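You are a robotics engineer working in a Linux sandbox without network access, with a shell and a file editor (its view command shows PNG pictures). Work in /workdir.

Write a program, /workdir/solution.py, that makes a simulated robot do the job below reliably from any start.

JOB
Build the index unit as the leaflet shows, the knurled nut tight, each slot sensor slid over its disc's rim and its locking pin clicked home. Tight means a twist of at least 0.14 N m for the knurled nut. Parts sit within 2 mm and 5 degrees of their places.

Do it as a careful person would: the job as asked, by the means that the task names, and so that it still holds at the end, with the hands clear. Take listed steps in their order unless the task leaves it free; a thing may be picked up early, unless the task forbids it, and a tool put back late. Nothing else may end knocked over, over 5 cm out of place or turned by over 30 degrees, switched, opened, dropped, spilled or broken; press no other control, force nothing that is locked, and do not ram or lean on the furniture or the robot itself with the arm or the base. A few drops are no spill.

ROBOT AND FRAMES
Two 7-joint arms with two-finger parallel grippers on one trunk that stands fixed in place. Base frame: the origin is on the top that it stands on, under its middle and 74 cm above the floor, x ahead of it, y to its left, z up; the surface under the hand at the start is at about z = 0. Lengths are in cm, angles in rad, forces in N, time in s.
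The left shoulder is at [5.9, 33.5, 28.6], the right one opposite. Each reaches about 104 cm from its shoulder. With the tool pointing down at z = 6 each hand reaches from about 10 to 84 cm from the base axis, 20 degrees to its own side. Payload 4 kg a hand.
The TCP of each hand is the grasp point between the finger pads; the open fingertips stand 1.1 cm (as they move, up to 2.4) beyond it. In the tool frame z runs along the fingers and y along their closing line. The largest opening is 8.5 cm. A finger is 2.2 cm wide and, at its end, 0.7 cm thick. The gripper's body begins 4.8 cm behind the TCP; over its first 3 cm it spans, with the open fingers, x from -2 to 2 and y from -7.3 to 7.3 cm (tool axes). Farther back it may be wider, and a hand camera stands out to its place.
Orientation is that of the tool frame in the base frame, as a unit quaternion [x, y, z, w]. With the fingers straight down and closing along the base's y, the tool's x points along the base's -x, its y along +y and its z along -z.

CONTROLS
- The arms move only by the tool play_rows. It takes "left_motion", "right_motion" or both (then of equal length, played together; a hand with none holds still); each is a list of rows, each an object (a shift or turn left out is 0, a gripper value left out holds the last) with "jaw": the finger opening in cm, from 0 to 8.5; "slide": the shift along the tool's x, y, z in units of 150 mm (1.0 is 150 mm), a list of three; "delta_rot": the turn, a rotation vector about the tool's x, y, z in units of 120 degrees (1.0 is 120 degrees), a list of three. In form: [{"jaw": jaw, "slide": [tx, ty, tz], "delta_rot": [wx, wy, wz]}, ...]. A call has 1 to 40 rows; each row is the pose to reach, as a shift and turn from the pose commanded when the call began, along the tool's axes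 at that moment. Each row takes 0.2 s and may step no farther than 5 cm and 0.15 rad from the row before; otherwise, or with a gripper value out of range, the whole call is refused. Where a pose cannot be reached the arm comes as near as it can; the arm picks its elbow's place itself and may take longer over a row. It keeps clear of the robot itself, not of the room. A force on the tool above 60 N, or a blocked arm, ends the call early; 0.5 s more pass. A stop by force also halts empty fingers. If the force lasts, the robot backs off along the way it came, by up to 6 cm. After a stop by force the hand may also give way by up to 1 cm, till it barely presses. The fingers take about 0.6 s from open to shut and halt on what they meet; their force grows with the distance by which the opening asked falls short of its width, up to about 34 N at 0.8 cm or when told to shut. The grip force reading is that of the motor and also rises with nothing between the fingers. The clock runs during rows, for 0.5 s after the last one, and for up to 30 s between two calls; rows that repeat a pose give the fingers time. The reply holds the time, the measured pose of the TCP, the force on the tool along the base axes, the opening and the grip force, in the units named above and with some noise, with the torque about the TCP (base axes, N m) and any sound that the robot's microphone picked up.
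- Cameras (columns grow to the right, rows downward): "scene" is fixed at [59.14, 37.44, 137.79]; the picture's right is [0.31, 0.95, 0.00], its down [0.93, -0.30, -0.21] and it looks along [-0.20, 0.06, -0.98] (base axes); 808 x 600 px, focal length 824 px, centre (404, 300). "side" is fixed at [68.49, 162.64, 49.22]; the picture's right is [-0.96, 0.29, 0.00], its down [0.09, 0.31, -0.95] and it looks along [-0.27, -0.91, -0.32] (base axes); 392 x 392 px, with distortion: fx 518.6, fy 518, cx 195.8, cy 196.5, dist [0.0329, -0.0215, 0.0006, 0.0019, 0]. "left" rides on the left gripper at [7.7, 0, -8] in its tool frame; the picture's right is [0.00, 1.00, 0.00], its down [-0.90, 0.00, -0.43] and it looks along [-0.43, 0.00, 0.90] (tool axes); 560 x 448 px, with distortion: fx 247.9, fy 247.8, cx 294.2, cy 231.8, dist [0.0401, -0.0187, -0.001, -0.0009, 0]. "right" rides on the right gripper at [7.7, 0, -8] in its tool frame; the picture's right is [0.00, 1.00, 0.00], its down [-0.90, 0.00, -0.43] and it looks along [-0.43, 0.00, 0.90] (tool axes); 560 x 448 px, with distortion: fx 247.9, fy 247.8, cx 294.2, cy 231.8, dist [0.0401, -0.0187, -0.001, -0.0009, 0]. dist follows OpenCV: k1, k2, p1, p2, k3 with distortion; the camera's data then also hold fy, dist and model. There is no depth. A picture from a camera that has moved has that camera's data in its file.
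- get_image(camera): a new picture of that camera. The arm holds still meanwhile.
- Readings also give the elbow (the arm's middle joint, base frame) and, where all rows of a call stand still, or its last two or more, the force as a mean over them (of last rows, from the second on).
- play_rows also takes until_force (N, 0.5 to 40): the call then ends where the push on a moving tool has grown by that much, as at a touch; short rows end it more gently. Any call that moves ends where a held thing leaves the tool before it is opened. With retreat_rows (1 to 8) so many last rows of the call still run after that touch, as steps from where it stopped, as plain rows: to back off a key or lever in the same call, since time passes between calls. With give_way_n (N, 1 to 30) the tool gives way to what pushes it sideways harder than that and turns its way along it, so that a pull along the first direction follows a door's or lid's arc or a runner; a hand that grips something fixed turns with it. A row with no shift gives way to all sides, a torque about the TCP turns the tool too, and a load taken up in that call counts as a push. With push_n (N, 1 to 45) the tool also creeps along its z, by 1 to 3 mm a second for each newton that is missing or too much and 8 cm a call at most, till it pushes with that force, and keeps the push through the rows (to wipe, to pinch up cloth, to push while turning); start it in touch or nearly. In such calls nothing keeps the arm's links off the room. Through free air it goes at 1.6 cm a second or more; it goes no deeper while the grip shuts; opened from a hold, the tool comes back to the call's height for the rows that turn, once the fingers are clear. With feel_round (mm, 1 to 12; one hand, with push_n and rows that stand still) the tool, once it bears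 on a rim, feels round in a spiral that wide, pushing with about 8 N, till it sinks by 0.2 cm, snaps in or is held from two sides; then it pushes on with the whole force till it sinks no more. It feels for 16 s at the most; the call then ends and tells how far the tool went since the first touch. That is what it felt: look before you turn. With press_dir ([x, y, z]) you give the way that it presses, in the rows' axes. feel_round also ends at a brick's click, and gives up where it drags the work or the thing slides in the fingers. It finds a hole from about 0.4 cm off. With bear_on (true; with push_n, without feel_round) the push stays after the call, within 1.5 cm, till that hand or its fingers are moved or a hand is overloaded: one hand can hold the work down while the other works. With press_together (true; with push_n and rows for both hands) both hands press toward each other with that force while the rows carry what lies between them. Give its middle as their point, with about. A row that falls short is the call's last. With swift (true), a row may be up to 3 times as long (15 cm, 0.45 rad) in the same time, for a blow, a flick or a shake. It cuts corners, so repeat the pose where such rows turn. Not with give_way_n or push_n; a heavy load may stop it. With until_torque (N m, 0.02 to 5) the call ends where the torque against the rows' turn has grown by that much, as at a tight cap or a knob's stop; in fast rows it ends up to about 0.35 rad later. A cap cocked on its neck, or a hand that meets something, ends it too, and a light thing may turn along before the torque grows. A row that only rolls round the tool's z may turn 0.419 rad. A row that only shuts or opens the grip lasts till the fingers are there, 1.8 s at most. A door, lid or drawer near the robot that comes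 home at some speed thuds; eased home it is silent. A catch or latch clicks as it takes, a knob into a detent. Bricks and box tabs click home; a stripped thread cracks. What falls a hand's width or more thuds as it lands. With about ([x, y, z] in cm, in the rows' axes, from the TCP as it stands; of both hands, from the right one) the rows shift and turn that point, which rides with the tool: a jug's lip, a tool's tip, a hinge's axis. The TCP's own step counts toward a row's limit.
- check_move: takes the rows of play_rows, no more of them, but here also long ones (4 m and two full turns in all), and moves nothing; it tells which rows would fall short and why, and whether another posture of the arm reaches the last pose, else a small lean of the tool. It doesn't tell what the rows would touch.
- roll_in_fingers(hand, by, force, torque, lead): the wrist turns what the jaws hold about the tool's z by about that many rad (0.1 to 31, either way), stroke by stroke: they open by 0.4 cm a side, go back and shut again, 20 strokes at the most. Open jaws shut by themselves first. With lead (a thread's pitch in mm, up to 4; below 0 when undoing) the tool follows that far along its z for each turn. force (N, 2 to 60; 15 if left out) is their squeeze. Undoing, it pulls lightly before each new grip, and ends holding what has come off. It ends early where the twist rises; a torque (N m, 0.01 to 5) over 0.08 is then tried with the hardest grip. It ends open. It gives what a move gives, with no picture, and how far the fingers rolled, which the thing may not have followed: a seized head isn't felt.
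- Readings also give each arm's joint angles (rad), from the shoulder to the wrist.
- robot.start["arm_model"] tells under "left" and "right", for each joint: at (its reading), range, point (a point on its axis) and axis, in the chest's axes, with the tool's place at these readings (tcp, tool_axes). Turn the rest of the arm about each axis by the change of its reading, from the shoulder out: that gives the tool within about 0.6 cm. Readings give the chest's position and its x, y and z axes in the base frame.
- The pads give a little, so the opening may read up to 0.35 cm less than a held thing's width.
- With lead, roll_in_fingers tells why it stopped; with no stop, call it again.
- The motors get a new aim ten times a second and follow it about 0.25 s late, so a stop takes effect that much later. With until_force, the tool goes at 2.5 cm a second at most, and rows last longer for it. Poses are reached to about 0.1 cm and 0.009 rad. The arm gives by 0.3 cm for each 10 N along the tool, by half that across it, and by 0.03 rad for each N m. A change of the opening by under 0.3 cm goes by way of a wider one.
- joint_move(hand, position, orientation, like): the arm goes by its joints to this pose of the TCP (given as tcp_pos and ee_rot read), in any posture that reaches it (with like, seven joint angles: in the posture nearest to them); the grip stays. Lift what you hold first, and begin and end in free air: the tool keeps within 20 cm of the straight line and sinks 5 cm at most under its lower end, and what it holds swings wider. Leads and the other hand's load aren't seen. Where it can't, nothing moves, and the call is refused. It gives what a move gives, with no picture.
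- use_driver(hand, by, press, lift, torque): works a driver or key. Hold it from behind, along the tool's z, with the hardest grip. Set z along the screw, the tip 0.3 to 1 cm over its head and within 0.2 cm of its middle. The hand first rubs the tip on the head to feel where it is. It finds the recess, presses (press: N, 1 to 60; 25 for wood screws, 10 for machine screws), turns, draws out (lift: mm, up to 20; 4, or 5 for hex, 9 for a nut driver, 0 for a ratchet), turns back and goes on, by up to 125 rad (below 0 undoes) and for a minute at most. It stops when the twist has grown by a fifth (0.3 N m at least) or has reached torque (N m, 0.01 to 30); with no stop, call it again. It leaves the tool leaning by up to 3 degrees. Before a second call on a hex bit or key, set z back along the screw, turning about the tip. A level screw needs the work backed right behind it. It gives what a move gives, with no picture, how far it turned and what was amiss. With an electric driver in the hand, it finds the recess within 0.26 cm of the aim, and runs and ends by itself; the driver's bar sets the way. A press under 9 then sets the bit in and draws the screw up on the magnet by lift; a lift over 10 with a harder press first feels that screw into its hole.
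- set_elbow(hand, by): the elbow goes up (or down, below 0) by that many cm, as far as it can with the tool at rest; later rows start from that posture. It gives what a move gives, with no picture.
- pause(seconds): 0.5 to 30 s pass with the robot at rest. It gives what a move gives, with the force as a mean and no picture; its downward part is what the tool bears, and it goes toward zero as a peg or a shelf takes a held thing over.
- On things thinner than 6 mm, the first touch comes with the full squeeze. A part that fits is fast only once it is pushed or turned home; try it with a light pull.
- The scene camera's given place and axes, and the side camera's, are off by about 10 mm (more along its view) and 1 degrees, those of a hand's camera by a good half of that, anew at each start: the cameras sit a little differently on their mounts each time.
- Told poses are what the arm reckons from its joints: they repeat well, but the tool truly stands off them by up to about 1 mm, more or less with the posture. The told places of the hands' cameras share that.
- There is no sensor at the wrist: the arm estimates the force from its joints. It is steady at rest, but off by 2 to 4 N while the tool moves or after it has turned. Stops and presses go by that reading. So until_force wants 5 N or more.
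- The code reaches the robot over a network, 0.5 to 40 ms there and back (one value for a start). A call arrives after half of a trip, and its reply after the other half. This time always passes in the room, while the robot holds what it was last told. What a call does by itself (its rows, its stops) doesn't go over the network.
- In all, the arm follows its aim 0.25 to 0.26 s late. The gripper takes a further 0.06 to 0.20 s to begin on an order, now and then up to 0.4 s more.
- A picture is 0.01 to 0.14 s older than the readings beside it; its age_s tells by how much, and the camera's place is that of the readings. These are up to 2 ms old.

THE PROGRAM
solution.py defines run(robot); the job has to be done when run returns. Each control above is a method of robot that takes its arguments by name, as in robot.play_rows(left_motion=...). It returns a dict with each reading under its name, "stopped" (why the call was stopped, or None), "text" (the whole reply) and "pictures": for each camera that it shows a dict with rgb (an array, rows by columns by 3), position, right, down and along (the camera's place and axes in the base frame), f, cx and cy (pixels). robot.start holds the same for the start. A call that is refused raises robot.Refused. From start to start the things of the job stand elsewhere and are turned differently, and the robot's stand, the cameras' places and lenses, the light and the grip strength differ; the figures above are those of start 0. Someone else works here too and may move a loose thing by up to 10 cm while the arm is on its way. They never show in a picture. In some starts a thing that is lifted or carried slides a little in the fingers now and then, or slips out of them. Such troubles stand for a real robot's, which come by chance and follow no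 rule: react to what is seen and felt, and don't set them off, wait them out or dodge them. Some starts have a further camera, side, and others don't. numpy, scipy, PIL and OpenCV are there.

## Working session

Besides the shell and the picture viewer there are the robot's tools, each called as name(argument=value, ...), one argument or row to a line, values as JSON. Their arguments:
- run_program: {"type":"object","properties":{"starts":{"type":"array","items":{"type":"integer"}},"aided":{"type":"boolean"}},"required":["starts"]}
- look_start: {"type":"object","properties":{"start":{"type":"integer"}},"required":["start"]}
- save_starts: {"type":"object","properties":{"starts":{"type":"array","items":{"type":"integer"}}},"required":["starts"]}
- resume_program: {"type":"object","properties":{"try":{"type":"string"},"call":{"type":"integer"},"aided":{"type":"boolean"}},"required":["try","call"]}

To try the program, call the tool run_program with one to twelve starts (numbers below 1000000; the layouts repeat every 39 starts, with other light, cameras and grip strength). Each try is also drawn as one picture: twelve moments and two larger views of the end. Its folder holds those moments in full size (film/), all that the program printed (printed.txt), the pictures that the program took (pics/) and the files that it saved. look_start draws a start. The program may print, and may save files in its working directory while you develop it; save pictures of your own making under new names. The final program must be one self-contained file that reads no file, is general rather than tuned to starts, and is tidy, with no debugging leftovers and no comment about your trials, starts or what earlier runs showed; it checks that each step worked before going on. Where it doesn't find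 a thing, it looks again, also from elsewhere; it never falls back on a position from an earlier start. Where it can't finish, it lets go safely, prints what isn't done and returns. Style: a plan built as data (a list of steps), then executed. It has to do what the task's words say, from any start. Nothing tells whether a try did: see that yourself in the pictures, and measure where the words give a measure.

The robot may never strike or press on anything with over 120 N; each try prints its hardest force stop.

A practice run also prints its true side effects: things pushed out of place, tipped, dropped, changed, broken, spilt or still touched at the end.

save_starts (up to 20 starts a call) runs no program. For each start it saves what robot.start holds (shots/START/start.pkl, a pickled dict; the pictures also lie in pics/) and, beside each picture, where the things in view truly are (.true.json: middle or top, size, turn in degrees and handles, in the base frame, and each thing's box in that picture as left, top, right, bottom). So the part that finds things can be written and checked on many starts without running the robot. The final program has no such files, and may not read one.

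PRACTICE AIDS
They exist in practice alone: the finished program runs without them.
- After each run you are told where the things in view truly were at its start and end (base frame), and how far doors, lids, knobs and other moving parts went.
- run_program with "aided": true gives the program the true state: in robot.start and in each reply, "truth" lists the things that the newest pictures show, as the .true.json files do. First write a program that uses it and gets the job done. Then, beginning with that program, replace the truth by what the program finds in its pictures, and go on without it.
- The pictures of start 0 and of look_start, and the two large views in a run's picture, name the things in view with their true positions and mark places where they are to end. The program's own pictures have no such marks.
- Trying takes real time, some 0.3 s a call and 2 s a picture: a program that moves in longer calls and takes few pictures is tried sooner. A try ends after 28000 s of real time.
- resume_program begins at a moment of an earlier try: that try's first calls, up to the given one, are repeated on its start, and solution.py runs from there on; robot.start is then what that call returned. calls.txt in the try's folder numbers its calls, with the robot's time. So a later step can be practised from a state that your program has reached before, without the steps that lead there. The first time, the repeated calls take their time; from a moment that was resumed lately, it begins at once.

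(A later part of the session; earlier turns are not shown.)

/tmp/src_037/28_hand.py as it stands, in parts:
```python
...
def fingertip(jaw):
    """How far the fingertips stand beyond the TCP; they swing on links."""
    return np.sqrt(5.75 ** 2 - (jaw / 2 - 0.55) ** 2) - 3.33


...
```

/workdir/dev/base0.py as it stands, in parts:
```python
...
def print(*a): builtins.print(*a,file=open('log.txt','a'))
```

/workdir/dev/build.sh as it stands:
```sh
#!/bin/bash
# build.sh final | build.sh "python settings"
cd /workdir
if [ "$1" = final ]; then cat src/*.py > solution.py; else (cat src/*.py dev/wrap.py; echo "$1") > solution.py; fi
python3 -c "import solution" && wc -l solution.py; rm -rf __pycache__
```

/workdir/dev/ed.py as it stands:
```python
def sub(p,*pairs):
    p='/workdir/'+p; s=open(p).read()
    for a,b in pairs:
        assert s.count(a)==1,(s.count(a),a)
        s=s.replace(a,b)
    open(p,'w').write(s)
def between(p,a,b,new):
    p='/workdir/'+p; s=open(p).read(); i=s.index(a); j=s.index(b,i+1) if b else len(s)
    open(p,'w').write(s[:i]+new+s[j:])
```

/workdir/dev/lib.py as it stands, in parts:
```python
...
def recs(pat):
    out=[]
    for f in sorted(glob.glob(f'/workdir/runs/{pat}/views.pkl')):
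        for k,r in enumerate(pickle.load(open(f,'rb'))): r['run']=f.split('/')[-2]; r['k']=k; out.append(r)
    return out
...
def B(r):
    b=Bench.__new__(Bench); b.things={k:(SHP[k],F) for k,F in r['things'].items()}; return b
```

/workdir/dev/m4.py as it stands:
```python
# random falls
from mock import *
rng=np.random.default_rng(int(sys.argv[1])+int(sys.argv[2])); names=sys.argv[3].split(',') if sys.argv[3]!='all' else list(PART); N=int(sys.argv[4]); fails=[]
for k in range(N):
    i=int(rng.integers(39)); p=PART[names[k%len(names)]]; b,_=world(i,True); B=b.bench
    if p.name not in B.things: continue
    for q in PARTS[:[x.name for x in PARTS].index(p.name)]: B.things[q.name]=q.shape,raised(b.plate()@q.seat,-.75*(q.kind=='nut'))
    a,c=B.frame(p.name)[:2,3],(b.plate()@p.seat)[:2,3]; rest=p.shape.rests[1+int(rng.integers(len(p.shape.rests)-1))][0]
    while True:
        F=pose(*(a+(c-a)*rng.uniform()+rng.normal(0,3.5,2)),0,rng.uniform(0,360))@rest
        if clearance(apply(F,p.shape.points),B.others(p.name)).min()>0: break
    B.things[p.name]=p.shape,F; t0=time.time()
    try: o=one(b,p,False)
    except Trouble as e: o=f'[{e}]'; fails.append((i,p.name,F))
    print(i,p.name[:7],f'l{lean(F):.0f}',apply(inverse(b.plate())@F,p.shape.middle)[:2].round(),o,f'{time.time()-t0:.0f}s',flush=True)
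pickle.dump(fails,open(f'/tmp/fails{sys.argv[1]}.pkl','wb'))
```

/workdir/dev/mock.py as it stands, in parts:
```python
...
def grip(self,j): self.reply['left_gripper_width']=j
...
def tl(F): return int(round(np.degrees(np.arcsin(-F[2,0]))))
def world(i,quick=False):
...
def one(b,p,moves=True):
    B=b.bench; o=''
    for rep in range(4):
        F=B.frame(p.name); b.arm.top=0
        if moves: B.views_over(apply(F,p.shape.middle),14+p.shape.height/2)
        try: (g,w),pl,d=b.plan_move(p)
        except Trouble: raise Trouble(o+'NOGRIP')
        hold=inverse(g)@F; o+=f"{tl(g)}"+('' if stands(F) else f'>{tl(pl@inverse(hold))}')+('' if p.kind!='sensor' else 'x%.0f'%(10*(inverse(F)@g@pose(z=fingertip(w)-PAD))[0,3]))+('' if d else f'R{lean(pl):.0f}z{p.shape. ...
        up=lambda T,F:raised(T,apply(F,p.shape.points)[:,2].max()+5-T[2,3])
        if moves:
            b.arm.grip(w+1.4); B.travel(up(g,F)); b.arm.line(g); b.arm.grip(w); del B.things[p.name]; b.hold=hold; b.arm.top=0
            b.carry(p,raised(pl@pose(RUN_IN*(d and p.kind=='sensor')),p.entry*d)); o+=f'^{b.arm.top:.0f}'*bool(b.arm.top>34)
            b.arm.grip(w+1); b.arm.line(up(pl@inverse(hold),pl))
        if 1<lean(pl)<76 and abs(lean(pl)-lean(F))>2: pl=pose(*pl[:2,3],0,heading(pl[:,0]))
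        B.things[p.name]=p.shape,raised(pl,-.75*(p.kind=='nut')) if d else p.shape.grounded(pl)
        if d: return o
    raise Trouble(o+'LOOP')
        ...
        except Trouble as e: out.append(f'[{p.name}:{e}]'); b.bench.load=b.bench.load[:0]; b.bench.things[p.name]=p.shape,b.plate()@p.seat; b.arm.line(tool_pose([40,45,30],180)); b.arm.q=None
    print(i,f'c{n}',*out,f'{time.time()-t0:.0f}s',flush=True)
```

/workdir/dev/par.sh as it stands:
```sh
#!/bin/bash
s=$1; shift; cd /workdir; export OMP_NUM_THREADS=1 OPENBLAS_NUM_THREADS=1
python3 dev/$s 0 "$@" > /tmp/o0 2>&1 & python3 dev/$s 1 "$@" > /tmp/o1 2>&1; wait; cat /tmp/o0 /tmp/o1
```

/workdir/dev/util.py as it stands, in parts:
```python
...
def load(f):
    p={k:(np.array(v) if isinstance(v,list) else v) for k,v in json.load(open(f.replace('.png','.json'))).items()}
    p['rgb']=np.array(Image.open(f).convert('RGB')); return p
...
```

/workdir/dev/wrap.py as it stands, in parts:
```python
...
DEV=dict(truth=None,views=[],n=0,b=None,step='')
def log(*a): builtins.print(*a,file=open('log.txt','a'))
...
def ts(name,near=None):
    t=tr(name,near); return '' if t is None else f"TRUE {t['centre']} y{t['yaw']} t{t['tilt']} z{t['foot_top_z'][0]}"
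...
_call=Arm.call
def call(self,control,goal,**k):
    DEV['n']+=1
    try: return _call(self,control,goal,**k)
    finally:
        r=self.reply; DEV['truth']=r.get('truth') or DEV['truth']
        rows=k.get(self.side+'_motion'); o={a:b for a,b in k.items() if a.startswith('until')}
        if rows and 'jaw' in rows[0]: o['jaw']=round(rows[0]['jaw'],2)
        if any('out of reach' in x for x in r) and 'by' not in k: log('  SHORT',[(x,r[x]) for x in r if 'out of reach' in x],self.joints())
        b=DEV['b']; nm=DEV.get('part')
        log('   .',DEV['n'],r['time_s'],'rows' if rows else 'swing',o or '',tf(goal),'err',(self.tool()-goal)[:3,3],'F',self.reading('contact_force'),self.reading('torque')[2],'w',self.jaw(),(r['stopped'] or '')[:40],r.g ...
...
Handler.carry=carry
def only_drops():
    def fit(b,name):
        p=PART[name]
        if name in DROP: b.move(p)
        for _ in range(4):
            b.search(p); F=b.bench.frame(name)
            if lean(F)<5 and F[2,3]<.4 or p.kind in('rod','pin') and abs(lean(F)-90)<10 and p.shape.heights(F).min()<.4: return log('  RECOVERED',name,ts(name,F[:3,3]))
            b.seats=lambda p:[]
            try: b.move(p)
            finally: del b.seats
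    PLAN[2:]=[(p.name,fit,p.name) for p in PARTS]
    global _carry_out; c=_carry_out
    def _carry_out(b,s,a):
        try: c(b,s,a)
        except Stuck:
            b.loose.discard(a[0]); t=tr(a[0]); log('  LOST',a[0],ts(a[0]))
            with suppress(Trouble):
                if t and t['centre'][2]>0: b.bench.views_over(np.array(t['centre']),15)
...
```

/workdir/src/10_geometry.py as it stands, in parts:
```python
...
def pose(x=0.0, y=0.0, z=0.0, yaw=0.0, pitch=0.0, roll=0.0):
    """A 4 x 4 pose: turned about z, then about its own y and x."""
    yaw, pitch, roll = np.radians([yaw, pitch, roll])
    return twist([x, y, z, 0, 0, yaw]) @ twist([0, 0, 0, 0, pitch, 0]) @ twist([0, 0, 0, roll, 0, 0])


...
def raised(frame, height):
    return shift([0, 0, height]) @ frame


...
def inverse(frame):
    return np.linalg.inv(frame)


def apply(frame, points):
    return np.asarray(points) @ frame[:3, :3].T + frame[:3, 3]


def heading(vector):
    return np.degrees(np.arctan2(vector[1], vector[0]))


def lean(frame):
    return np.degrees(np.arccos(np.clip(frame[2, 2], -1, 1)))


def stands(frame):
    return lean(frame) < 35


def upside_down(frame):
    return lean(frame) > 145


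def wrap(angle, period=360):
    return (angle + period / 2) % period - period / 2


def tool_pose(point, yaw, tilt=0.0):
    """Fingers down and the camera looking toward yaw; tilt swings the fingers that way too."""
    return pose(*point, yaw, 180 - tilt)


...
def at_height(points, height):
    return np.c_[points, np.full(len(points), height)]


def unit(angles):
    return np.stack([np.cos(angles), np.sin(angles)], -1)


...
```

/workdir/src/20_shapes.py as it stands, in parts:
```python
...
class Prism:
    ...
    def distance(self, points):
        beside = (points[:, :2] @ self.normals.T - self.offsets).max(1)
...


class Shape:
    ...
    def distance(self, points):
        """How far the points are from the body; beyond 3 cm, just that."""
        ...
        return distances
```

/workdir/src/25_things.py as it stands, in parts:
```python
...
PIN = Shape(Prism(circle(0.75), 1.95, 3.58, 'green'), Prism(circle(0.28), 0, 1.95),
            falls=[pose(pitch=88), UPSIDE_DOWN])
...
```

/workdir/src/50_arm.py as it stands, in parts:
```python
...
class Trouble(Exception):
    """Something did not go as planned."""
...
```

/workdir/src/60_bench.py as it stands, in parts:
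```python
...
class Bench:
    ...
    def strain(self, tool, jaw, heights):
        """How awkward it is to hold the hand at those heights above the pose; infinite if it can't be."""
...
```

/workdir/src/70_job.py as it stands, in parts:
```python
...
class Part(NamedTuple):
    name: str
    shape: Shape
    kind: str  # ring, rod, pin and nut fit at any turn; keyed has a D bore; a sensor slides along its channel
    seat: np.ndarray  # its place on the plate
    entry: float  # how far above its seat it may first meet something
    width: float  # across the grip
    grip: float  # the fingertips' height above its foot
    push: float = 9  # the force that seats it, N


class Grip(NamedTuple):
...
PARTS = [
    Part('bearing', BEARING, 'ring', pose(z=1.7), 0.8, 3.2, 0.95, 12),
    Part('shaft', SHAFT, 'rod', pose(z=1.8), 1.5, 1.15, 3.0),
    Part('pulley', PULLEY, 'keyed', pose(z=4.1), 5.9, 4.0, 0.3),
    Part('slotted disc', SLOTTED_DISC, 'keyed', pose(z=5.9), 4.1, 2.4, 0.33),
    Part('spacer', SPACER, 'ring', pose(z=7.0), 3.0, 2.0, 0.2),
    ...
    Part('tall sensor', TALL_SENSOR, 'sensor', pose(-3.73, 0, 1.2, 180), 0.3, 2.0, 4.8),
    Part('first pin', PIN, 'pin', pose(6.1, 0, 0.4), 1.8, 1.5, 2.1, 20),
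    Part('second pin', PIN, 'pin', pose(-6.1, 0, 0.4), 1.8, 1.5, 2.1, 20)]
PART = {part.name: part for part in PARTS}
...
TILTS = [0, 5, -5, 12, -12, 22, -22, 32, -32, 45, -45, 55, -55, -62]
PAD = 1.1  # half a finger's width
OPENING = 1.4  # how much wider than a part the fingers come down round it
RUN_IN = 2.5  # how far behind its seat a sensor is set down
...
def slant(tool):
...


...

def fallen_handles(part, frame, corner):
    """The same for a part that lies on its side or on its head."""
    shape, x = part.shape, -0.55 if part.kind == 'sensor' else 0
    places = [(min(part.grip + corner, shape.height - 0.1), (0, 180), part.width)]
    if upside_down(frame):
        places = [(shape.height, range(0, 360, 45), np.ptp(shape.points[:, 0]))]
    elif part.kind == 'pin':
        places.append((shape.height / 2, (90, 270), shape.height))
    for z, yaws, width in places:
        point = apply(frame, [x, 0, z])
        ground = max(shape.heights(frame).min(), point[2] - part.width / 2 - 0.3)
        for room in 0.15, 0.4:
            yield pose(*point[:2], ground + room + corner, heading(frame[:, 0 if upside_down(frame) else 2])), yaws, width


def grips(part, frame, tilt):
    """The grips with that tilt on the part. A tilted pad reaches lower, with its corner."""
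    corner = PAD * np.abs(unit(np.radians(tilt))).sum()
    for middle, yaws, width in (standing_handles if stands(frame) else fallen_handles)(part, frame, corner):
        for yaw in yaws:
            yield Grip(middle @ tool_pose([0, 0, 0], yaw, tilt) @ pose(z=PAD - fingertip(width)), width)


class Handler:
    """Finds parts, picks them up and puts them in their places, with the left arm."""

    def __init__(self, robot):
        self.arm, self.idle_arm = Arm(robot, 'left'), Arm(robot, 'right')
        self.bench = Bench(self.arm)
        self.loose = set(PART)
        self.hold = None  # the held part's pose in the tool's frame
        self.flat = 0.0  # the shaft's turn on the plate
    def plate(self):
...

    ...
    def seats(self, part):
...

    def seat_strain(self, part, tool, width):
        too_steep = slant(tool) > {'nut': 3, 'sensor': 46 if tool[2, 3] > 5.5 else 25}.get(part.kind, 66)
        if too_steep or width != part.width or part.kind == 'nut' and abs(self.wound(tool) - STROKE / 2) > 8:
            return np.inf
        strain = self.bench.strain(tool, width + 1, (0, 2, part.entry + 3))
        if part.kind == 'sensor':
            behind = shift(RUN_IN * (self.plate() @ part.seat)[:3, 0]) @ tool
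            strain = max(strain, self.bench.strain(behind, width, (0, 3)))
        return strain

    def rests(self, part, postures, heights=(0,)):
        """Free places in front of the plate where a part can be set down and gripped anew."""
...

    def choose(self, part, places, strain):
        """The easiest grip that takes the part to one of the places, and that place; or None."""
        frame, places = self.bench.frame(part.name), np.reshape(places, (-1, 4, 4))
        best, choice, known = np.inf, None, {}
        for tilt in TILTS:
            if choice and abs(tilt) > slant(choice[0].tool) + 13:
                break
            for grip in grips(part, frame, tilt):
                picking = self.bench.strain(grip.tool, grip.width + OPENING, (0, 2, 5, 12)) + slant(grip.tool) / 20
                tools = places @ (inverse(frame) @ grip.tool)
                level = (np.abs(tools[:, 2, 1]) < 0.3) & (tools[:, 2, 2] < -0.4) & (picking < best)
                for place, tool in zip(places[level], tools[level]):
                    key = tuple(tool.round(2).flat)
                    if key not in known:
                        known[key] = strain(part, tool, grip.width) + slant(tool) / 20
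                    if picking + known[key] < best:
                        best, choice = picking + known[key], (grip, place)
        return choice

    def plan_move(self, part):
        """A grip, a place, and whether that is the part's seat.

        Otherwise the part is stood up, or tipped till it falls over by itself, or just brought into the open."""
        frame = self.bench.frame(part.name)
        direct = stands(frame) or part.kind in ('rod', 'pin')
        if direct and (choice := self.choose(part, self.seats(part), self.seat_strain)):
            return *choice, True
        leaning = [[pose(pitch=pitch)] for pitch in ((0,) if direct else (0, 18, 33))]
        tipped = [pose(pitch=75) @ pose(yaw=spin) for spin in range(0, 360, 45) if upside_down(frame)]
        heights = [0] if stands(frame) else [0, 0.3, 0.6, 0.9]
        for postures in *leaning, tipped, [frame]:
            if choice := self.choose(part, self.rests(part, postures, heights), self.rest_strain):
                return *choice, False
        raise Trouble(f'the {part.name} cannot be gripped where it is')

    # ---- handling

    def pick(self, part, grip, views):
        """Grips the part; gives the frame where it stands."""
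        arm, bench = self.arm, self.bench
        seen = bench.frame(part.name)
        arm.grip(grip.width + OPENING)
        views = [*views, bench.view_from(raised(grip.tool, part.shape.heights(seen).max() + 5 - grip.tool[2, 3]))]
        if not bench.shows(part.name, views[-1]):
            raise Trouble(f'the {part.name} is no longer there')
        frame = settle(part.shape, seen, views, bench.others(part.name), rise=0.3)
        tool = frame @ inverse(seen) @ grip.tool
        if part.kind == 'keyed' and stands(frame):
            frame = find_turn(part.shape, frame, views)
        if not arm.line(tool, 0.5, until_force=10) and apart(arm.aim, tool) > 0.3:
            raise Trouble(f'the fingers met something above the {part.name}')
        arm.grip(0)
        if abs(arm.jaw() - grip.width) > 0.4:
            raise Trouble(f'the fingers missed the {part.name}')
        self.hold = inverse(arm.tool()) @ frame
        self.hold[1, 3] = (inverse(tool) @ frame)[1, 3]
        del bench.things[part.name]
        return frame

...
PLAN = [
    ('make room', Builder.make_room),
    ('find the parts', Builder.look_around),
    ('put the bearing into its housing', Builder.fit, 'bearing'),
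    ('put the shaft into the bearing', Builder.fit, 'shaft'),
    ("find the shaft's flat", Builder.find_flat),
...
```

```bash
cd /workdir && python3 - <<'E'
exec(open('dev/ed.py').read())
between('src/70_job.py','def fallen_handles(','class Handler','''def fallen_handles(part, frame, corner):
    """The same for a fallen part: round all of it, or across a stretch of its length."""
    shape, along = part.shape, pose(yaw=heading(frame[:, 2]))
    bites = [(shape.points, range(0, 360, 45) if upside_down(frame) else (90, 270))]
    for z in [] if upside_down(frame) else [min(part.grip + corner, shape.height), *np.arange(0.5, shape.height, 1.5)]:
        touched = [prism for prism in shape.solids if prism.low - PAD < z < prism.high + PAD]
        bites.append((at_height(np.vstack([prism.corners for prism in touched]), z), (0, 180)))
    for points, yaws in bites:
        points = apply(inverse(along) @ frame, points)
        (x, y, _), width = (points.min(0) + points.max(0)) / 2, np.ptp(points[:, int(0 in yaws)])
        ground = max(shape.heights(frame).min(), points[:, 2].min() - 0.3)
        for room in (0.15, 0.4) * int(width < 7):
            yield along @ pose(x, y, ground + room + corner), yaws, width


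def grips(part, frame, tilt):
    """The grips with that tilt on the part. A tilted pad reaches lower, with its corner."""
    corner = PAD * np.abs(unit(np.radians(tilt))).sum()
    for middle, yaws, width in (standing_handles if stands(frame) else fallen_handles)(part, frame, corner):
        for yaw in yaws:
            yield middle @ tool_pose([0, 0, 0], yaw, tilt) @ pose(z=PAD - fingertip(width)), width


''')
between('src/70_job.py','    def choose(','    def plan_move(','''    def choose(self, part, places, strain, opening):
        """The easiest grip that takes the part to one of the places, and that place; or None."""
        frame, places = self.bench.frame(part.name), np.reshape(places, (-1, 4, 4))
        best, choice, known = np.inf, None, {}
        for tilt in TILTS:
            if choice and abs(tilt) > slant(choice[0].tool) + 13:
                break
            for start, width in grips(part, frame, tilt):
                ends = places @ (inverse(frame) @ start)
                level = (np.abs(ends[:, 2, 1]) < 0.3) & (ends[:, 2, 2] < -0.4)
                if not level.any():
                    continue
                picking = self.bench.strain(start, width + opening, (0, 2, 5, 12)) + slant(start) / 20
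                for place, end in zip(places[level], ends[level]):
                    key = tuple(end.round(2).flat)
                    if picking < best and key not in known:
                        known[key] = strain(part, end, width) + slant(end) / 20
                    if picking + known.get(key, 0) < best:
                        best, choice = picking + known[key], (Grip(start, width, width + opening), place)
        return choice

''')
between('src/70_job.py','        if direct and (choice :=','    # ---- handling','''        leaning = [[pose(pitch=pitch)] for pitch in ((0,) if direct else (0, 18, 33))]
        tipped = [pose(pitch=75) @ pose(yaw=spin) for spin in range(0, 360, 45) if upside_down(frame)]
        heights = [0] if stands(frame) else [0, 0.3, 0.6, 0.9]
        for opening in OPENINGS:
            if direct and (choice := self.choose(part, self.seats(part), self.seat_strain, opening)):
                return *choice, True
            for postures in *leaning, tipped, [frame]:
                if choice := self.choose(part, self.rests(part, postures, heights), self.rest_strain, opening):
                    return *choice, False
        raise Trouble(f'the {part.name} cannot be gripped where it is')

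''')
sub('src/70_job.py',("    width: float\n\n\nPARTS","    width: float\n    opening: float\n\n\nPARTS"),("OPENING = 1.4  # how much wider than a part the fingers come down round it","OPENINGS = 1.4, 0.4  # how much wider than a part the fingers come down round it, with room and without"),("arm.grip(grip.width + OPENING)","arm.grip(grip.opening)"),("width != part.width or","abs(width - part.width) > 0.2 or"))
sub('dev/mock.py',("(g,w),pl,d","(g,w,op),pl,d"),('o+=f"{tl(g)}"','o+="n"*int(op-w<1)+f"{tl(g)}"'),("b.arm.grip(w+1.4)","b.arm.grip(op)"))
E
cat > dev/m5.py <<'E'
# replay failed falls
from mock import *
for i,name,F in pickle.load(open(f'/tmp/fails{sys.argv[1]}.pkl','rb')):
    p=PART[name]; b,_=world(i,True); B=b.bench
    for q in PARTS[:[x.name for x in PARTS].index(p.name)]: B.things[q.name]=q.shape,raised(b.plate()@q.seat,-.75*(q.kind=='nut'))
    near=sorted((round(S.distance(apply(inverse(G)@F,p.shape.points)).min(),1),n) for n,(S,G) in B.things.items() if n!=name)
    B.things[p.name]=p.shape,F; t0=time.time()
    try: o=one(b,p,False)
    except Trouble as e: o=f'[{e}]'
    print(i,p.name[:7],f'l{lean(F):.0f}',[(float(a),n) for a,n in near if a<3],o,f'{time.time()-t0:.0f}s',flush=True)
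if sys.argv[1]=='1':
    r=recs('041_start2')[-1]; b,_=world(2,True); b.bench.things=lib.B(r).things; p=PART['first pin']; b.bench.things[p.name]=PIN,pose(31.23,39.27,.71,-32,88)
    print('real',one(b,p,False))
E
time dev/par.sh m5.py
```

```text
30 tall se l90 [(0.5, 'leaflet')] 5>5x16R90z0.6,32>-58x0R0z0.3,0x9 24s
38 shaft l96 [(0.8, 'plate'), (2.3, 'board')] 0>0R96z0.6,-32>64 19s
22 spacer l90 [(1.4, 'plate')] 0>0R90z0.6,32>-58R0z0.9,0 18s
24 short s l75 [(0.6, 'plate')] 5>5x5R75z0.3,12>-63x10R0z0.6,0x9 25s
4 shaft l96 [(0.2, 'slotted disc'), (1.4, 'plate')] 32>-64 1s
10 nut l90 [(0.5, 'plate')] [NOGRIP] 2s
36 short s l90 [(0.4, 'plate')] 32>-58x16R0z0.6,0x9 7s
real 0>0R88z0.6,32>-56
real	1m26.726s
user	2m0.202s
sys	0m0.150s
```

```bash
cd /workdir && python3 - <<'E'
exec(open('dev/ed.py').read())
between('dev/wrap.py','def only_drops(','DROP=[]','''def short_build():
    PLAN[:]=[p for p in PLAN if p[1].__name__ not in('run_nut_down','tighten_nut','aim_notch','inspect')]
    global _carry_out; c=_carry_out
    def _carry_out(b,s,a):
        try: c(b,s,a)
        except Stuck:
            if not a or b.hold is not None or a[0] in('bearing','shaft'): raise
            b.loose.discard(a[0]); log('  LOST',a[0],ts(a[0]))
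    g=Handler.guesses
    def guesses(self,part):
        for k,x in enumerate(g(self,part)):
            yield x
            if k>=5: return
    Handler.guesses=guesses
''')
sub('dev/wrap.py',("    try: return _call(self,control,goal,**k)\n","    try: return _call(self,control,goal,**k)\n    except OutOfReach as e: DEV['n']-='refused' in str(e); log('  OUT',e); raise\n"))
E
dev/build.sh "ATTEMPTS=3;DROP=list(PART);DROP_TILT=45;short_build()"
```

```text
1662 solution.py
```

run_program(
  starts=[29,31,3,5,9,14],
  aided=true,
)

```text
start 29: the program ran to its end; ended at 196 s after 87 calls; force stops 0; side effects: none; picture: runs/045_start29/film.png
truly, at the start (base frame, cm): ball bearing middle [29.5, 56.5, 0.8], turned 120.0 degrees; index shaft middle [27.6, 48.9, 4.1], turned -118.0 degrees; timing pulley middle [18.3, 31.5, 0.9], turned 12.0 degrees; slotted disc middle [41.5, 29.2, 0.6], turned -162.0 degrees; spacer ring middle [46.8, 44.9, 0.5], turned 119.0 degrees; home disc middle [28.1, 39.4, 0.6], turned 45.0 degrees; short slot sensor middle [2.7, 23.3, 2.8], turned 124.0 degrees; tall slot sensor middle [14.9, 20.0, 3.9], turned 134.0 degrees; knurled nut middle [33.7, 42.4, 0.7], turned 16.0 degrees; locking pin middle [8.8, 19.6, 1.8], turned 172.0 degrees; locking pin middle [32.6, 1.4, 1.8], turned 91.0 degrees; index unit leaflet middle [56.6, 18.6, 13.3], turned -136.0 degrees; shaft board middle [25.1, 15.2, 1.1], turned -135.0 degrees
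truly, at the end (base frame, cm): ball bearing middle [33.1, 40.4, 1.6], turned 16.0 degrees; index shaft middle [27.6, 48.9, 4.1], turned -118.0 degrees; timing pulley middle [18.3, 31.5, 0.9], turned 12.0 degrees; slotted disc middle [41.5, 29.2, 0.6], turned -162.0 degrees; spacer ring middle [46.8, 44.9, 0.5], turned 119.0 degrees; home disc middle [28.1, 39.4, 0.6], turned 45.0 degrees; short slot sensor middle [2.7, 23.3, 2.8], turned 124.0 degrees; tall slot sensor middle [14.9, 20.0, 3.9], turned 134.0 degrees; knurled nut middle [33.7, 42.5, 0.7], turned 16.0 degrees; locking pin middle [8.8, 19.6, 1.8], turned 172.0 degrees; locking pin middle [32.6, 1.4, 1.8], turned 91.0 degrees; shaft board middle [25.1, 15.2, 1.1], turned -135.0 degrees; index unit leaflet middle [56.6, 18.6, 13.3], turned -136.0 degrees
Stopped, since the bearing is no longer there. Not done: put the bearing into its housing; put the shaft into the bearing; find the shaft's flat; put the pulley on the shaft; put the slotted disc on the shaft; put the spacer on the shaft; put the home disc on the shaft; set the nut on the thread; slide the short sensor in; slide the tall sensor in; pin the short sensor; pin the tall sensor; take the hand away

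start 31: the program ran to its end; ended at 548 s after 187 calls; force stops 0; side effects: none; picture: runs/045_start31/film.png
truly, at the start (base frame, cm): ball bearing middle [50.2, 58.6, 0.8], turned -143.0 degrees; index shaft middle [18.4, 40.4, 4.1], turned -41.0 degrees; timing pulley middle [65.1, 51.2, 0.9], turned 147.0 degrees; slotted disc middle [48.1, 67.8, 0.6], turned 4.0 degrees; spacer ring middle [55.1, 63.5, 0.5], turned -142.0 degrees; home disc middle [58.7, 71.0, 0.6], turned 22.0 degrees; short slot sensor middle [35.5, 43.8, 2.8], turned 111.0 degrees; tall slot sensor middle [39.7, 63.1, 3.9], turned -147.0 degrees; knurled nut middle [37.0, 57.2, 0.7], turned -55.0 degrees; locking pin middle [33.6, 18.9, 1.8], turned -35.0 degrees; locking pin middle [60.9, 46.6, 0.7], turned 43.0 degrees; index unit leaflet middle [61.2, 26.9, 13.3], turned -136.0 degrees; shaft board middle [39.2, 29.4, 1.1], turned -135.0 degrees
truly, at the end (base frame, cm): ball bearing middle [50.2, 47.4, 2.5], turned -130.0 degrees; index shaft middle [43.7, 47.8, 1.7], turned 138.0 degrees; timing pulley middle [65.1, 51.2, 0.9], turned 147.0 degrees; slotted disc middle [48.1, 67.8, 0.6], turned 4.0 degrees; spacer ring middle [55.1, 63.5, 0.5], turned -142.0 degrees; home disc middle [58.7, 71.0, 0.6], turned 22.0 degrees; short slot sensor middle [35.5, 43.8, 2.8], turned 111.0 degrees; tall slot sensor middle [39.7, 63.1, 3.9], turned -147.0 degrees; knurled nut middle [37.0, 57.2, 0.7], turned -55.0 degrees; locking pin middle [33.6, 18.9, 1.8], turned -35.0 degrees; locking pin middle [60.9, 46.6, 0.7], turned 43.0 degrees; index unit leaflet middle [61.2, 26.9, 13.3], turned -136.0 degrees; shaft board middle [39.2, 29.4, 1.1], turned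 -135.0 degrees
Stopped, since the shaft was not found. Not done: put the shaft into the bearing; find the shaft's flat; put the pulley on the shaft; put the slotted disc on the shaft; put the spacer on the shaft; put the home disc on the shaft; set the nut on the thread; slide the short sensor in; slide the tall sensor in; pin the short sensor; pin the tall sensor; take the hand away

start 3: the program ran to its end; ended at 595 s after 168 calls; force stops 0; side effects: none; picture: runs/045_start3/film.png
truly, at the start (base frame, cm): ball bearing middle [47.9, 54.5, 0.8], turned 54.0 degrees; index shaft middle [26.5, 45.4, 4.1], turned 14.0 degrees; timing pulley middle [29.3, 57.4, 0.9], turned -60.0 degrees; slotted disc middle [58.1, 53.0, 0.6], turned -161.0 degrees; spacer ring middle [34.5, 44.7, 0.5], turned 173.0 degrees; home disc middle [41.6, 50.4, 0.6], turned -65.0 degrees; short slot sensor middle [27.9, 32.3, 2.8], turned 21.0 degrees; tall slot sensor middle [33.7, 53.9, 3.9], turned -122.0 degrees; knurled nut middle [43.1, 67.9, 0.7], turned 162.0 degrees; locking pin middle [21.6, 40.1, 1.8], turned -79.0 degrees; locking pin middle [20.0, 21.6, 1.8], turned -169.0 degrees; shaft board middle [32.2, 22.3, 1.1], turned -135.0 degrees; index unit leaflet middle [60.8, 26.1, 13.3], turned -143.0 degrees
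truly, at the end (base frame, cm): ball bearing middle [43.1, 40.3, 2.5], turned -7.0 degrees; index shaft middle [27.5, 31.3, 1.6], turned -32.0 degrees; timing pulley middle [29.3, 57.4, 0.9], turned -60.0 degrees; slotted disc middle [58.1, 53.0, 0.6], turned -161.0 degrees; spacer ring middle [34.5, 44.7, 0.5], turned 173.0 degrees; home disc middle [41.6, 50.4, 0.6], turned -65.0 degrees; short slot sensor middle [26.5, 31.6, 2.8], turned -7.0 degrees; tall slot sensor middle [33.7, 53.9, 3.9], turned -122.0 degrees; knurled nut middle [43.1, 67.9, 0.7], turned 162.0 degrees; locking pin middle [21.6, 40.1, 1.8], turned -79.0 degrees; locking pin middle [20.0, 21.6, 1.8], turned -169.0 degrees; index unit leaflet middle [60.8, 26.1, 13.3], turned -143.0 degrees; shaft board middle [32.2, 22.3, 1.1], turned -135.0 degrees
Stopped, since the shaft was not found. Not done: put the shaft into the bearing; find the shaft's flat; put the pulley on the shaft; put the slotted disc on the shaft; put the spacer on the shaft; put the home disc on the shaft; set the nut on the thread; slide the short sensor in; slide the tall sensor in; pin the short sensor; pin the tall sensor; take the hand away

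start 5: the program ran to its end; ended at 716 s after 279 calls; force stops 0; side effects: none; picture: runs/045_start5/film.png
truly, at the start (base frame, cm): ball bearing middle [44.2, 61.2, 0.8], turned -169.0 degrees; index shaft middle [42.7, 47.9, 4.1], turned 50.0 degrees; timing pulley middle [46.8, 36.1, 0.9], turned -19.0 degrees; slotted disc middle [33.7, 57.8, 0.6], turned 86.0 degrees; spacer ring middle [47.2, 69.2, 0.5], turned -106.0 degrees; home disc middle [55.4, 52.0, 0.6], turned -21.0 degrees; short slot sensor middle [28.1, 51.9, 2.8], turned 60.0 degrees; tall slot sensor middle [29.4, 36.0, 3.9], turned -62.0 degrees; knurled nut middle [38.2, 45.7, 0.7], turned 33.0 degrees; locking pin middle [31.8, 39.5, 1.8], turned 36.0 degrees; locking pin middle [16.8, 23.4, 1.8], turned 73.0 degrees; index unit leaflet middle [52.0, 19.4, 13.3], turned -132.0 degrees; shaft board middle [32.2, 22.3, 1.1], turned -135.0 degrees
truly, at the end (base frame, cm): ball bearing middle [43.1, 40.3, 2.5], turned -84.0 degrees; index shaft middle [43.5, 46.4, 1.6], turned 22.0 degrees; timing pulley middle [46.8, 36.1, 0.9], turned -19.0 degrees; slotted disc middle [33.6, 57.9, 0.5], turned 86.0 degrees; spacer ring middle [47.2, 69.2, 0.5], turned -106.0 degrees; home disc middle [55.4, 52.0, 0.6], turned -21.0 degrees; short slot sensor middle [28.1, 51.9, 2.8], turned 60.0 degrees; tall slot sensor middle [29.4, 36.0, 3.9], turned -62.0 degrees; knurled nut middle [38.2, 45.7, 0.7], turned 33.0 degrees; locking pin middle [31.8, 39.5, 1.8], turned 36.0 degrees; locking pin middle [16.8, 23.4, 1.8], turned 73.0 degrees; shaft board middle [32.2, 22.3, 1.1], turned -135.0 degrees; index unit leaflet middle [52.0, 19.4, 13.3], turned -132.0 degrees
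Stopped, since the shaft cannot be gripped where it is. Not done: put the shaft into the bearing; find the shaft's flat; put the pulley on the shaft; put the slotted disc on the shaft; put the spacer on the shaft; put the home disc on the shaft; set the nut on the thread; slide the short sensor in; slide the tall sensor in; pin the short sensor; pin the tall sensor; take the hand away

start 9: the program ran to its end; ended at 1452 s after 704 calls; force stops 0; side effects: ix nut on the floor; picture: runs/045_start9/film.png
truly, at the start (base frame, cm): ball bearing middle [34.1, 58.7, 0.8], turned 117.0 degrees; index shaft middle [35.3, 19.6, 4.1], turned -93.0 degrees; timing pulley middle [47.1, 69.3, 0.9], turned -38.0 degrees; slotted disc middle [65.9, 59.7, 0.6], turned 138.0 degrees; spacer ring middle [41.3, 56.8, 0.5], turned 129.0 degrees; home disc middle [62.4, 47.7, 0.6], turned 145.0 degrees; short slot sensor middle [18.6, 40.4, 2.8], turned -141.0 degrees; tall slot sensor middle [33.0, 48.9, 3.9], turned -40.0 degrees; knurled nut middle [39.8, 66.4, 0.7], turned 165.0 degrees; locking pin middle [31.0, 43.2, 1.8], turned -56.0 degrees; locking pin middle [35.4, 36.3, 1.8], turned 33.0 degrees; shaft board middle [39.2, 29.4, 1.1], turned -135.0 degrees; index unit leaflet middle [64.3, 26.1, 13.3], turned -138.0 degrees
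truly, at the end (base frame, cm): ball bearing middle [50.2, 47.4, 2.5], turned -132.0 degrees; index shaft middle [50.2, 47.4, 5.9], turned 60.0 degrees; timing pulley middle [50.2, 47.4, 5.0], turned 61.0 degrees; slotted disc middle [50.2, 47.4, 6.5], turned 61.0 degrees; spacer ring middle [50.2, 47.4, 7.5], turned 133.0 degrees; home disc middle [50.2, 47.4, 8.6], turned 61.0 degrees; short slot sensor middle [46.8, 44.1, 4.0], turned -135.0 degrees; tall slot sensor middle [53.5, 50.7, 5.1], turned 45.0 degrees; knurled nut middle [-71.0, 21.1, -72.7], turned -146.0 degrees; locking pin middle [54.5, 51.7, 2.2], turned -6.0 degrees; locking pin middle [39.1, 38.4, 0.7], turned 8.0 degrees; index unit leaflet middle [64.3, 26.1, 13.3], turned -138.0 degrees; shaft board middle [39.2, 29.4, 1.1], turned -135.0 degrees
The index unit is built.

start 14: the program ran to its end; ended at 622 s after 192 calls; force stops 0; side effects: none; picture: runs/045_start14/film.png
truly, at the start (base frame, cm): ball bearing middle [57.8, 53.2, 0.8], turned 16.0 degrees; index shaft middle [17.9, 42.7, 4.1], turned 80.0 degrees; timing pulley middle [34.0, 59.3, 0.9], turned -93.0 degrees; slotted disc middle [38.9, 67.1, 0.6], turned -12.0 degrees; spacer ring middle [68.5, 48.3, 0.5], turned -99.0 degrees; home disc middle [37.0, 46.8, 0.6], turned 23.0 degrees; short slot sensor middle [30.2, 52.3, 2.8], turned 78.0 degrees; tall slot sensor middle [25.0, 31.5, 3.9], turned 23.0 degrees; knurled nut middle [45.3, 56.8, 0.7], turned -83.0 degrees; locking pin middle [39.4, 55.0, 1.8], turned 78.0 degrees; locking pin middle [31.7, 31.2, 1.8], turned -126.0 degrees; index unit leaflet middle [55.6, 22.3, 13.3], turned -134.0 degrees; shaft board middle [32.2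, 22.3, 1.1], turned -135.0 degrees
truly, at the end (base frame, cm): ball bearing middle [43.2, 40.3, 2.9], turned 11.0 degrees; index shaft middle [37.6, 34.6, 2.4], turned -162.0 degrees; timing pulley middle [34.0, 59.3, 0.9], turned -93.0 degrees; slotted disc middle [38.9, 67.1, 0.6], turned -12.0 degrees; spacer ring middle [68.5, 48.3, 0.5], turned -99.0 degrees; home disc middle [37.0, 46.8, 0.6], turned 23.0 degrees; short slot sensor middle [30.2, 52.3, 2.8], turned 78.0 degrees; tall slot sensor middle [25.0, 31.5, 3.9], turned 23.0 degrees; knurled nut middle [45.3, 56.8, 0.7], turned -83.0 degrees; locking pin middle [39.4, 55.0, 1.8], turned 78.0 degrees; locking pin middle [31.7, 31.2, 1.8], turned -126.0 degrees; shaft board middle [32.2, 22.3, 1.1], turned -135.0 degrees; index unit leaflet middle [55.6, 22.3, 13.3], turned -134.0 degrees
Stopped, since the shaft is no longer there. Not done: put the shaft into the bearing; find the shaft's flat; put the pulley on the shaft; put the slotted disc on the shaft; put the spacer on the shaft; put the home disc on the shaft; set the nut on the thread; slide the short sensor in; slide the tall sensor in; pin the short sensor; pin the tall sensor; take the hand away
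```

```bash
cd /workdir; cat > dev/brief.sh <<'E'
#!/bin/bash
# brief.sh run from-pattern lines [width]
grep -v '^   \.' /workdir/runs/$1/log.txt | sed -n "/$2/,\$p" | grep -v -E '^  (sightings|find_turn|held_pose)' | sed -E 's/  */ /g; s/, / /g; s/\[ /[/g; s/ call [0-9]* real.*//; s/TRUE/T/; s/(\.[0-9])[0-9]([] ])/\1\2/g; s/ \([0-9]s\)//; s/([yl]-?[0-9]+)\.[0-9]/\1/g; s/^ search [a-z ]*/ =/; s/^ plan_move/ plan/; s/the arm was stopped on its way.*/SLIP/' | cut -c1-${4:-150} | head -${3:-40}
E
sed -i 's|s/(\\.\[0-9\])\[0-9\](\[\] \])/\\1\\2/g;|s/^ examine [a-z ]*0\\.([0-9]+)/ ex\\1/; s/gap (-?[0-9])\\.([0-9]+)/gap \\1,\\2/; s/(\\.[0-9])[0-9]([] ])/\\1\\2/g;|' dev/brief.sh
for r in 29 31 3 5 14; do echo == $r; dev/brief.sh 045_start$r 'DROPPED' 36 110 | grep -v STEP; done
```

```text
== 29
 DROPPED bearing from [35.1 36.6 11.9] y-120 t-1 T [33.1 40.4 1.6] y16 t140 z-0.4
 TROUBLE dropped
 ex42 [32.9 40.1 0.0] y0 l0
 ex36 [33.2 40.0 -0.0] y0 l0 (10s)
 =[33.2 40.0 -0.0] y0 l0 T [33.1 40.4 1.6] y16 t140 z-0.4 (18s)
 plan [33.2 40.0 3.2] y-89 t0 -> [36.0 33.2 4.9] y-180 t0
 TROUBLE the bearing is no longer there
 ex36 [33.2 40.0 -0.0] y-0 l0 (10s)
 =[33.2 40.0 -0.0] y-0 l0 T [33.1 40.4 1.6] y16 t140 z-0.4 (10s)
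 plan [33.2 40.0 3.2] y-90 t0 -> [36.0 33.2 4.9] y-180 t0
 TROUBLE the bearing is no longer there
END 87 real 336
== 31
 DROPPED bearing from [50.1 54.5 9.3] y-193 t-30 T [44.4 61.8 0.8] y-172 t0 z0.0
 TROUBLE dropped
 ex15 [53.9 51.2 2.8] y-65 l90 (16s)
 ex80 [44.3 61.7 -0.0] y1 l0
 =[44.3 61.7 -0.0] y1 l0 T [44.4 61.8 0.8] y-172 t0 z0.0 (49s)
 plan [44.3 61.7 3.2] y-209 t0 -> [50.1 47.3 4.9] y-165 t0
 lower gap 0,02
 move True T [50.2 47.4 2.5] y-130 t0 z1.7 (81s)
 ex37 [18.3 40.3 0.0] y-0 l0 (13s)
 =[18.3 40.3 0.0] y-0 l0 T [18.4 40.4 4.1] y-41 t0 z0.0 (13s)
 plan [18.8 40.3 5.6] y-180 t22 -> [50.6 47.5 7.4] y-165 t22
 DROPPED shaft from [47.8 46.8 11.2] y-182 t-18 T [43.7 47.8 1.7] y138 t109 z-0.9
 TROUBLE dropped
 ex22 [49.2 47.1 3.2] y42 l96 (37s)
 ex22 [44.8 23.0 3.8] y2 l0 (86s)
 ex16 [48.1 24.7 4.5] y-0 l0 (43s)
 ex15 [36.1 58.7 2.6] y-139 l96 (44s)
 ex23 [69.3 47.6 3.9] y42 l96 (46s)
 TROUBLE the shaft was not found
 ex23 [69.3 47.7 3.9 ] y42 l96 (58s)
 ex13 [63.3 43.3 0.0] y-0 l6 (36s)
 ex19 [60.9 39.7 3.9] y-137 l96 (28s)
 ex20 [69.2 47.9 3.5] y-24 l93 (48s)
 TROUBLE the shaft was not found
END 187 real 1634
== 3
 DROPPED bearing from [47.6 53.8 11.5 ] y-150 t22 T [45.8 52.8 0.8] y50 t0 z0.0
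 TROUBLE dropped
 ex83 [45.7 52.8 -0.0] y-1 l0
 =[45.7 52.8 -0.0] y-1 l0 T [45.8 52.8 0.8] y50 t0 z0.0
 plan [45.7 52.8 3.1] y-107 t0 -> [43.1 40.2 4.9] y-165 t0
 lower gap 0,02
 move True T [43.1 40.3 2.5] y-7 t0 z1.7 (37s)
 ex38 [26.4 45.3 -0.0] y0 l0 (10s)
 =[26.4 45.3 -0.0] y0 l0 T [26.5 45.4 4.1] y14 t0 z0.0 (10s)
 plan [26.5 45.4 5.5 ] y-135 t5 -> [43.2 40.3 7.3] y-165 t5
 DROPPED shaft from [37.7 41.9 23.1] y-133 t-37 T [27.5 31.3 1.6] y-32 t90 z0.4
 TROUBLE dropped
 ex22 [37.4 39.3 2.6] y-138 l96 (47s)
 ex21 [35.3 34.5 3.9] y-142 l96 (62s)
 ex25 [30.5 34.2 1.9] y56 l96 (68s)
 TROUBLE the shaft was not found
 ex26 [29.8 34.3 2.3 ] y150 l89 (73s)
 ex23 [30.5 34.0 2.6] y48 l96 (65s)
 ex20 [64.9 40.9 3.9 ] y35 l96 (46s)
 ex24 [35.9 21.2 2.6] y43 l96 (54s)
 ex21 [28.1 14.9 3.2] y-135 l96 (76s)
 ex15 [65.0 40.6 3.2] y-144 l96 (56s)
 TROUBLE the shaft was not found
END 168 real 1782
== 5
 DROPPED bearing from [43.6 50.3 14.2] y-150 t41 T [34.8 55.1 0.9] y52 t4 z0.0
 TROUBLE dropped
 ex21 [42.7 47.9 2.8] y-167 l90 (18s)
 ex80 [34.7 55. 0.0] y0 l0 (10s)
 =[34.7 55. 0.0] y0 l0 T [34.8 55.1 0.9] y52 t4 z0.0 (55s)
 plan [34.7 55. 3.3] y-75 t0 -> [43.1 40.3 4.9] y-210 t0
 lower gap 0,58
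 lower gap 0,69
 lower gap 0,77
 lower gap 0,69
 lower gap 0,26
 lower gap 0,30
 lower gap 0,70
 lower gap 0,81
 lower gap 0,73
 lower gap 0,73
 lower gap 0,63
 lower gap 0,92
 lower gap 0,38
 lower gap 0,40
 lower gap 0,85
 lower gap 0,82
 lower gap 0,83
 lower gap 0,74
 lower gap 0,91
 lower gap 0,69
 lower gap 1,02
 lower gap 0,90
 lower gap 0,87
 lower gap 0,84
 lower gap 0,90
 lower gap -0,06
 TROUBLE the bearing did not go in
 ex79 [34.8 54.8 0.0] y-0 l0 (12s)
== 14
 DROPPED bearing from [52.4 48.6 9.4] y-165 t-30 T [57.2 49.6 0.8] y16 t0 z0.0
 TROUBLE dropped
 ex81 [57.0 49.6 0.0] y-0 l0
 ex83 [57.0 49.6 0.0] y-0 l0
 =[57.0 49.6 0.0] y-0 l0 T [57.2 49.6 0.8] y16 t0 z0.0 (10s)
 plan [57.0 49.6 3.2] y-165 t0 -> [43. 40.3 4.9] y-165 t0
 lower gap 0,36
 lower gap -0,06
 move True T [43.3 40.3 3.2] y19 t16 z1.9 (42s)
 ex38 [17.8 42.6 0.0] y1 l0 (14s)
 =[17.8 42.6 0.0] y1 l0 T [17.9 42.7 4.1] y80 t0 z0.0 (14s)
 plan [18.3 42.6 5.6] y-179 t22 -> [43.4 40.4 7.4] y-165 t22
 DROPPED shaft from [41.1 40.4 11.4] y-184 t-18 T [37.6 34.6 2.4] y-162 t96 z0.5
 TROUBLE dropped
 ex23 [43.8 41.0 3.4] y172 l91 (32s)
 ex13 [33.3 57.2 2.2] y143 l100 (87s)
 ex11 [32.6 44.5 1.9] y-150 l96 (76s)
 ex24 [40.9 20.1 3.9] y46 l96 (53s)
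 ex20 [38.2 28.3 2.0] y-163 l93 (55s)
 TROUBLE the shaft was not found
 ex18 [62.7 43.5 3.9] y46 l96 (56s)
 ex23 [39.8 19.2 3.9] y47 l96 (56s)
 ex23 [41.9 19.7 4.5] y-0 l0 (43s)
 ex36 [39.2 31.2 2.6] y-60 l96 (49s)
 ex33 [39.3 31.2 2.6] y-61 l96 (69s)
 =[39.3 31.2 2.6] y-61 l96 T [37.6 34.6 2.4] y-162 t96 z0.5 (952s)
 plan [35.0 38.8 4.3] y-241 t-32 -> [44.3 42.5 10.2] y-120 t64
 TROUBLE the shaft is no longer there
END 192 real 1770
```

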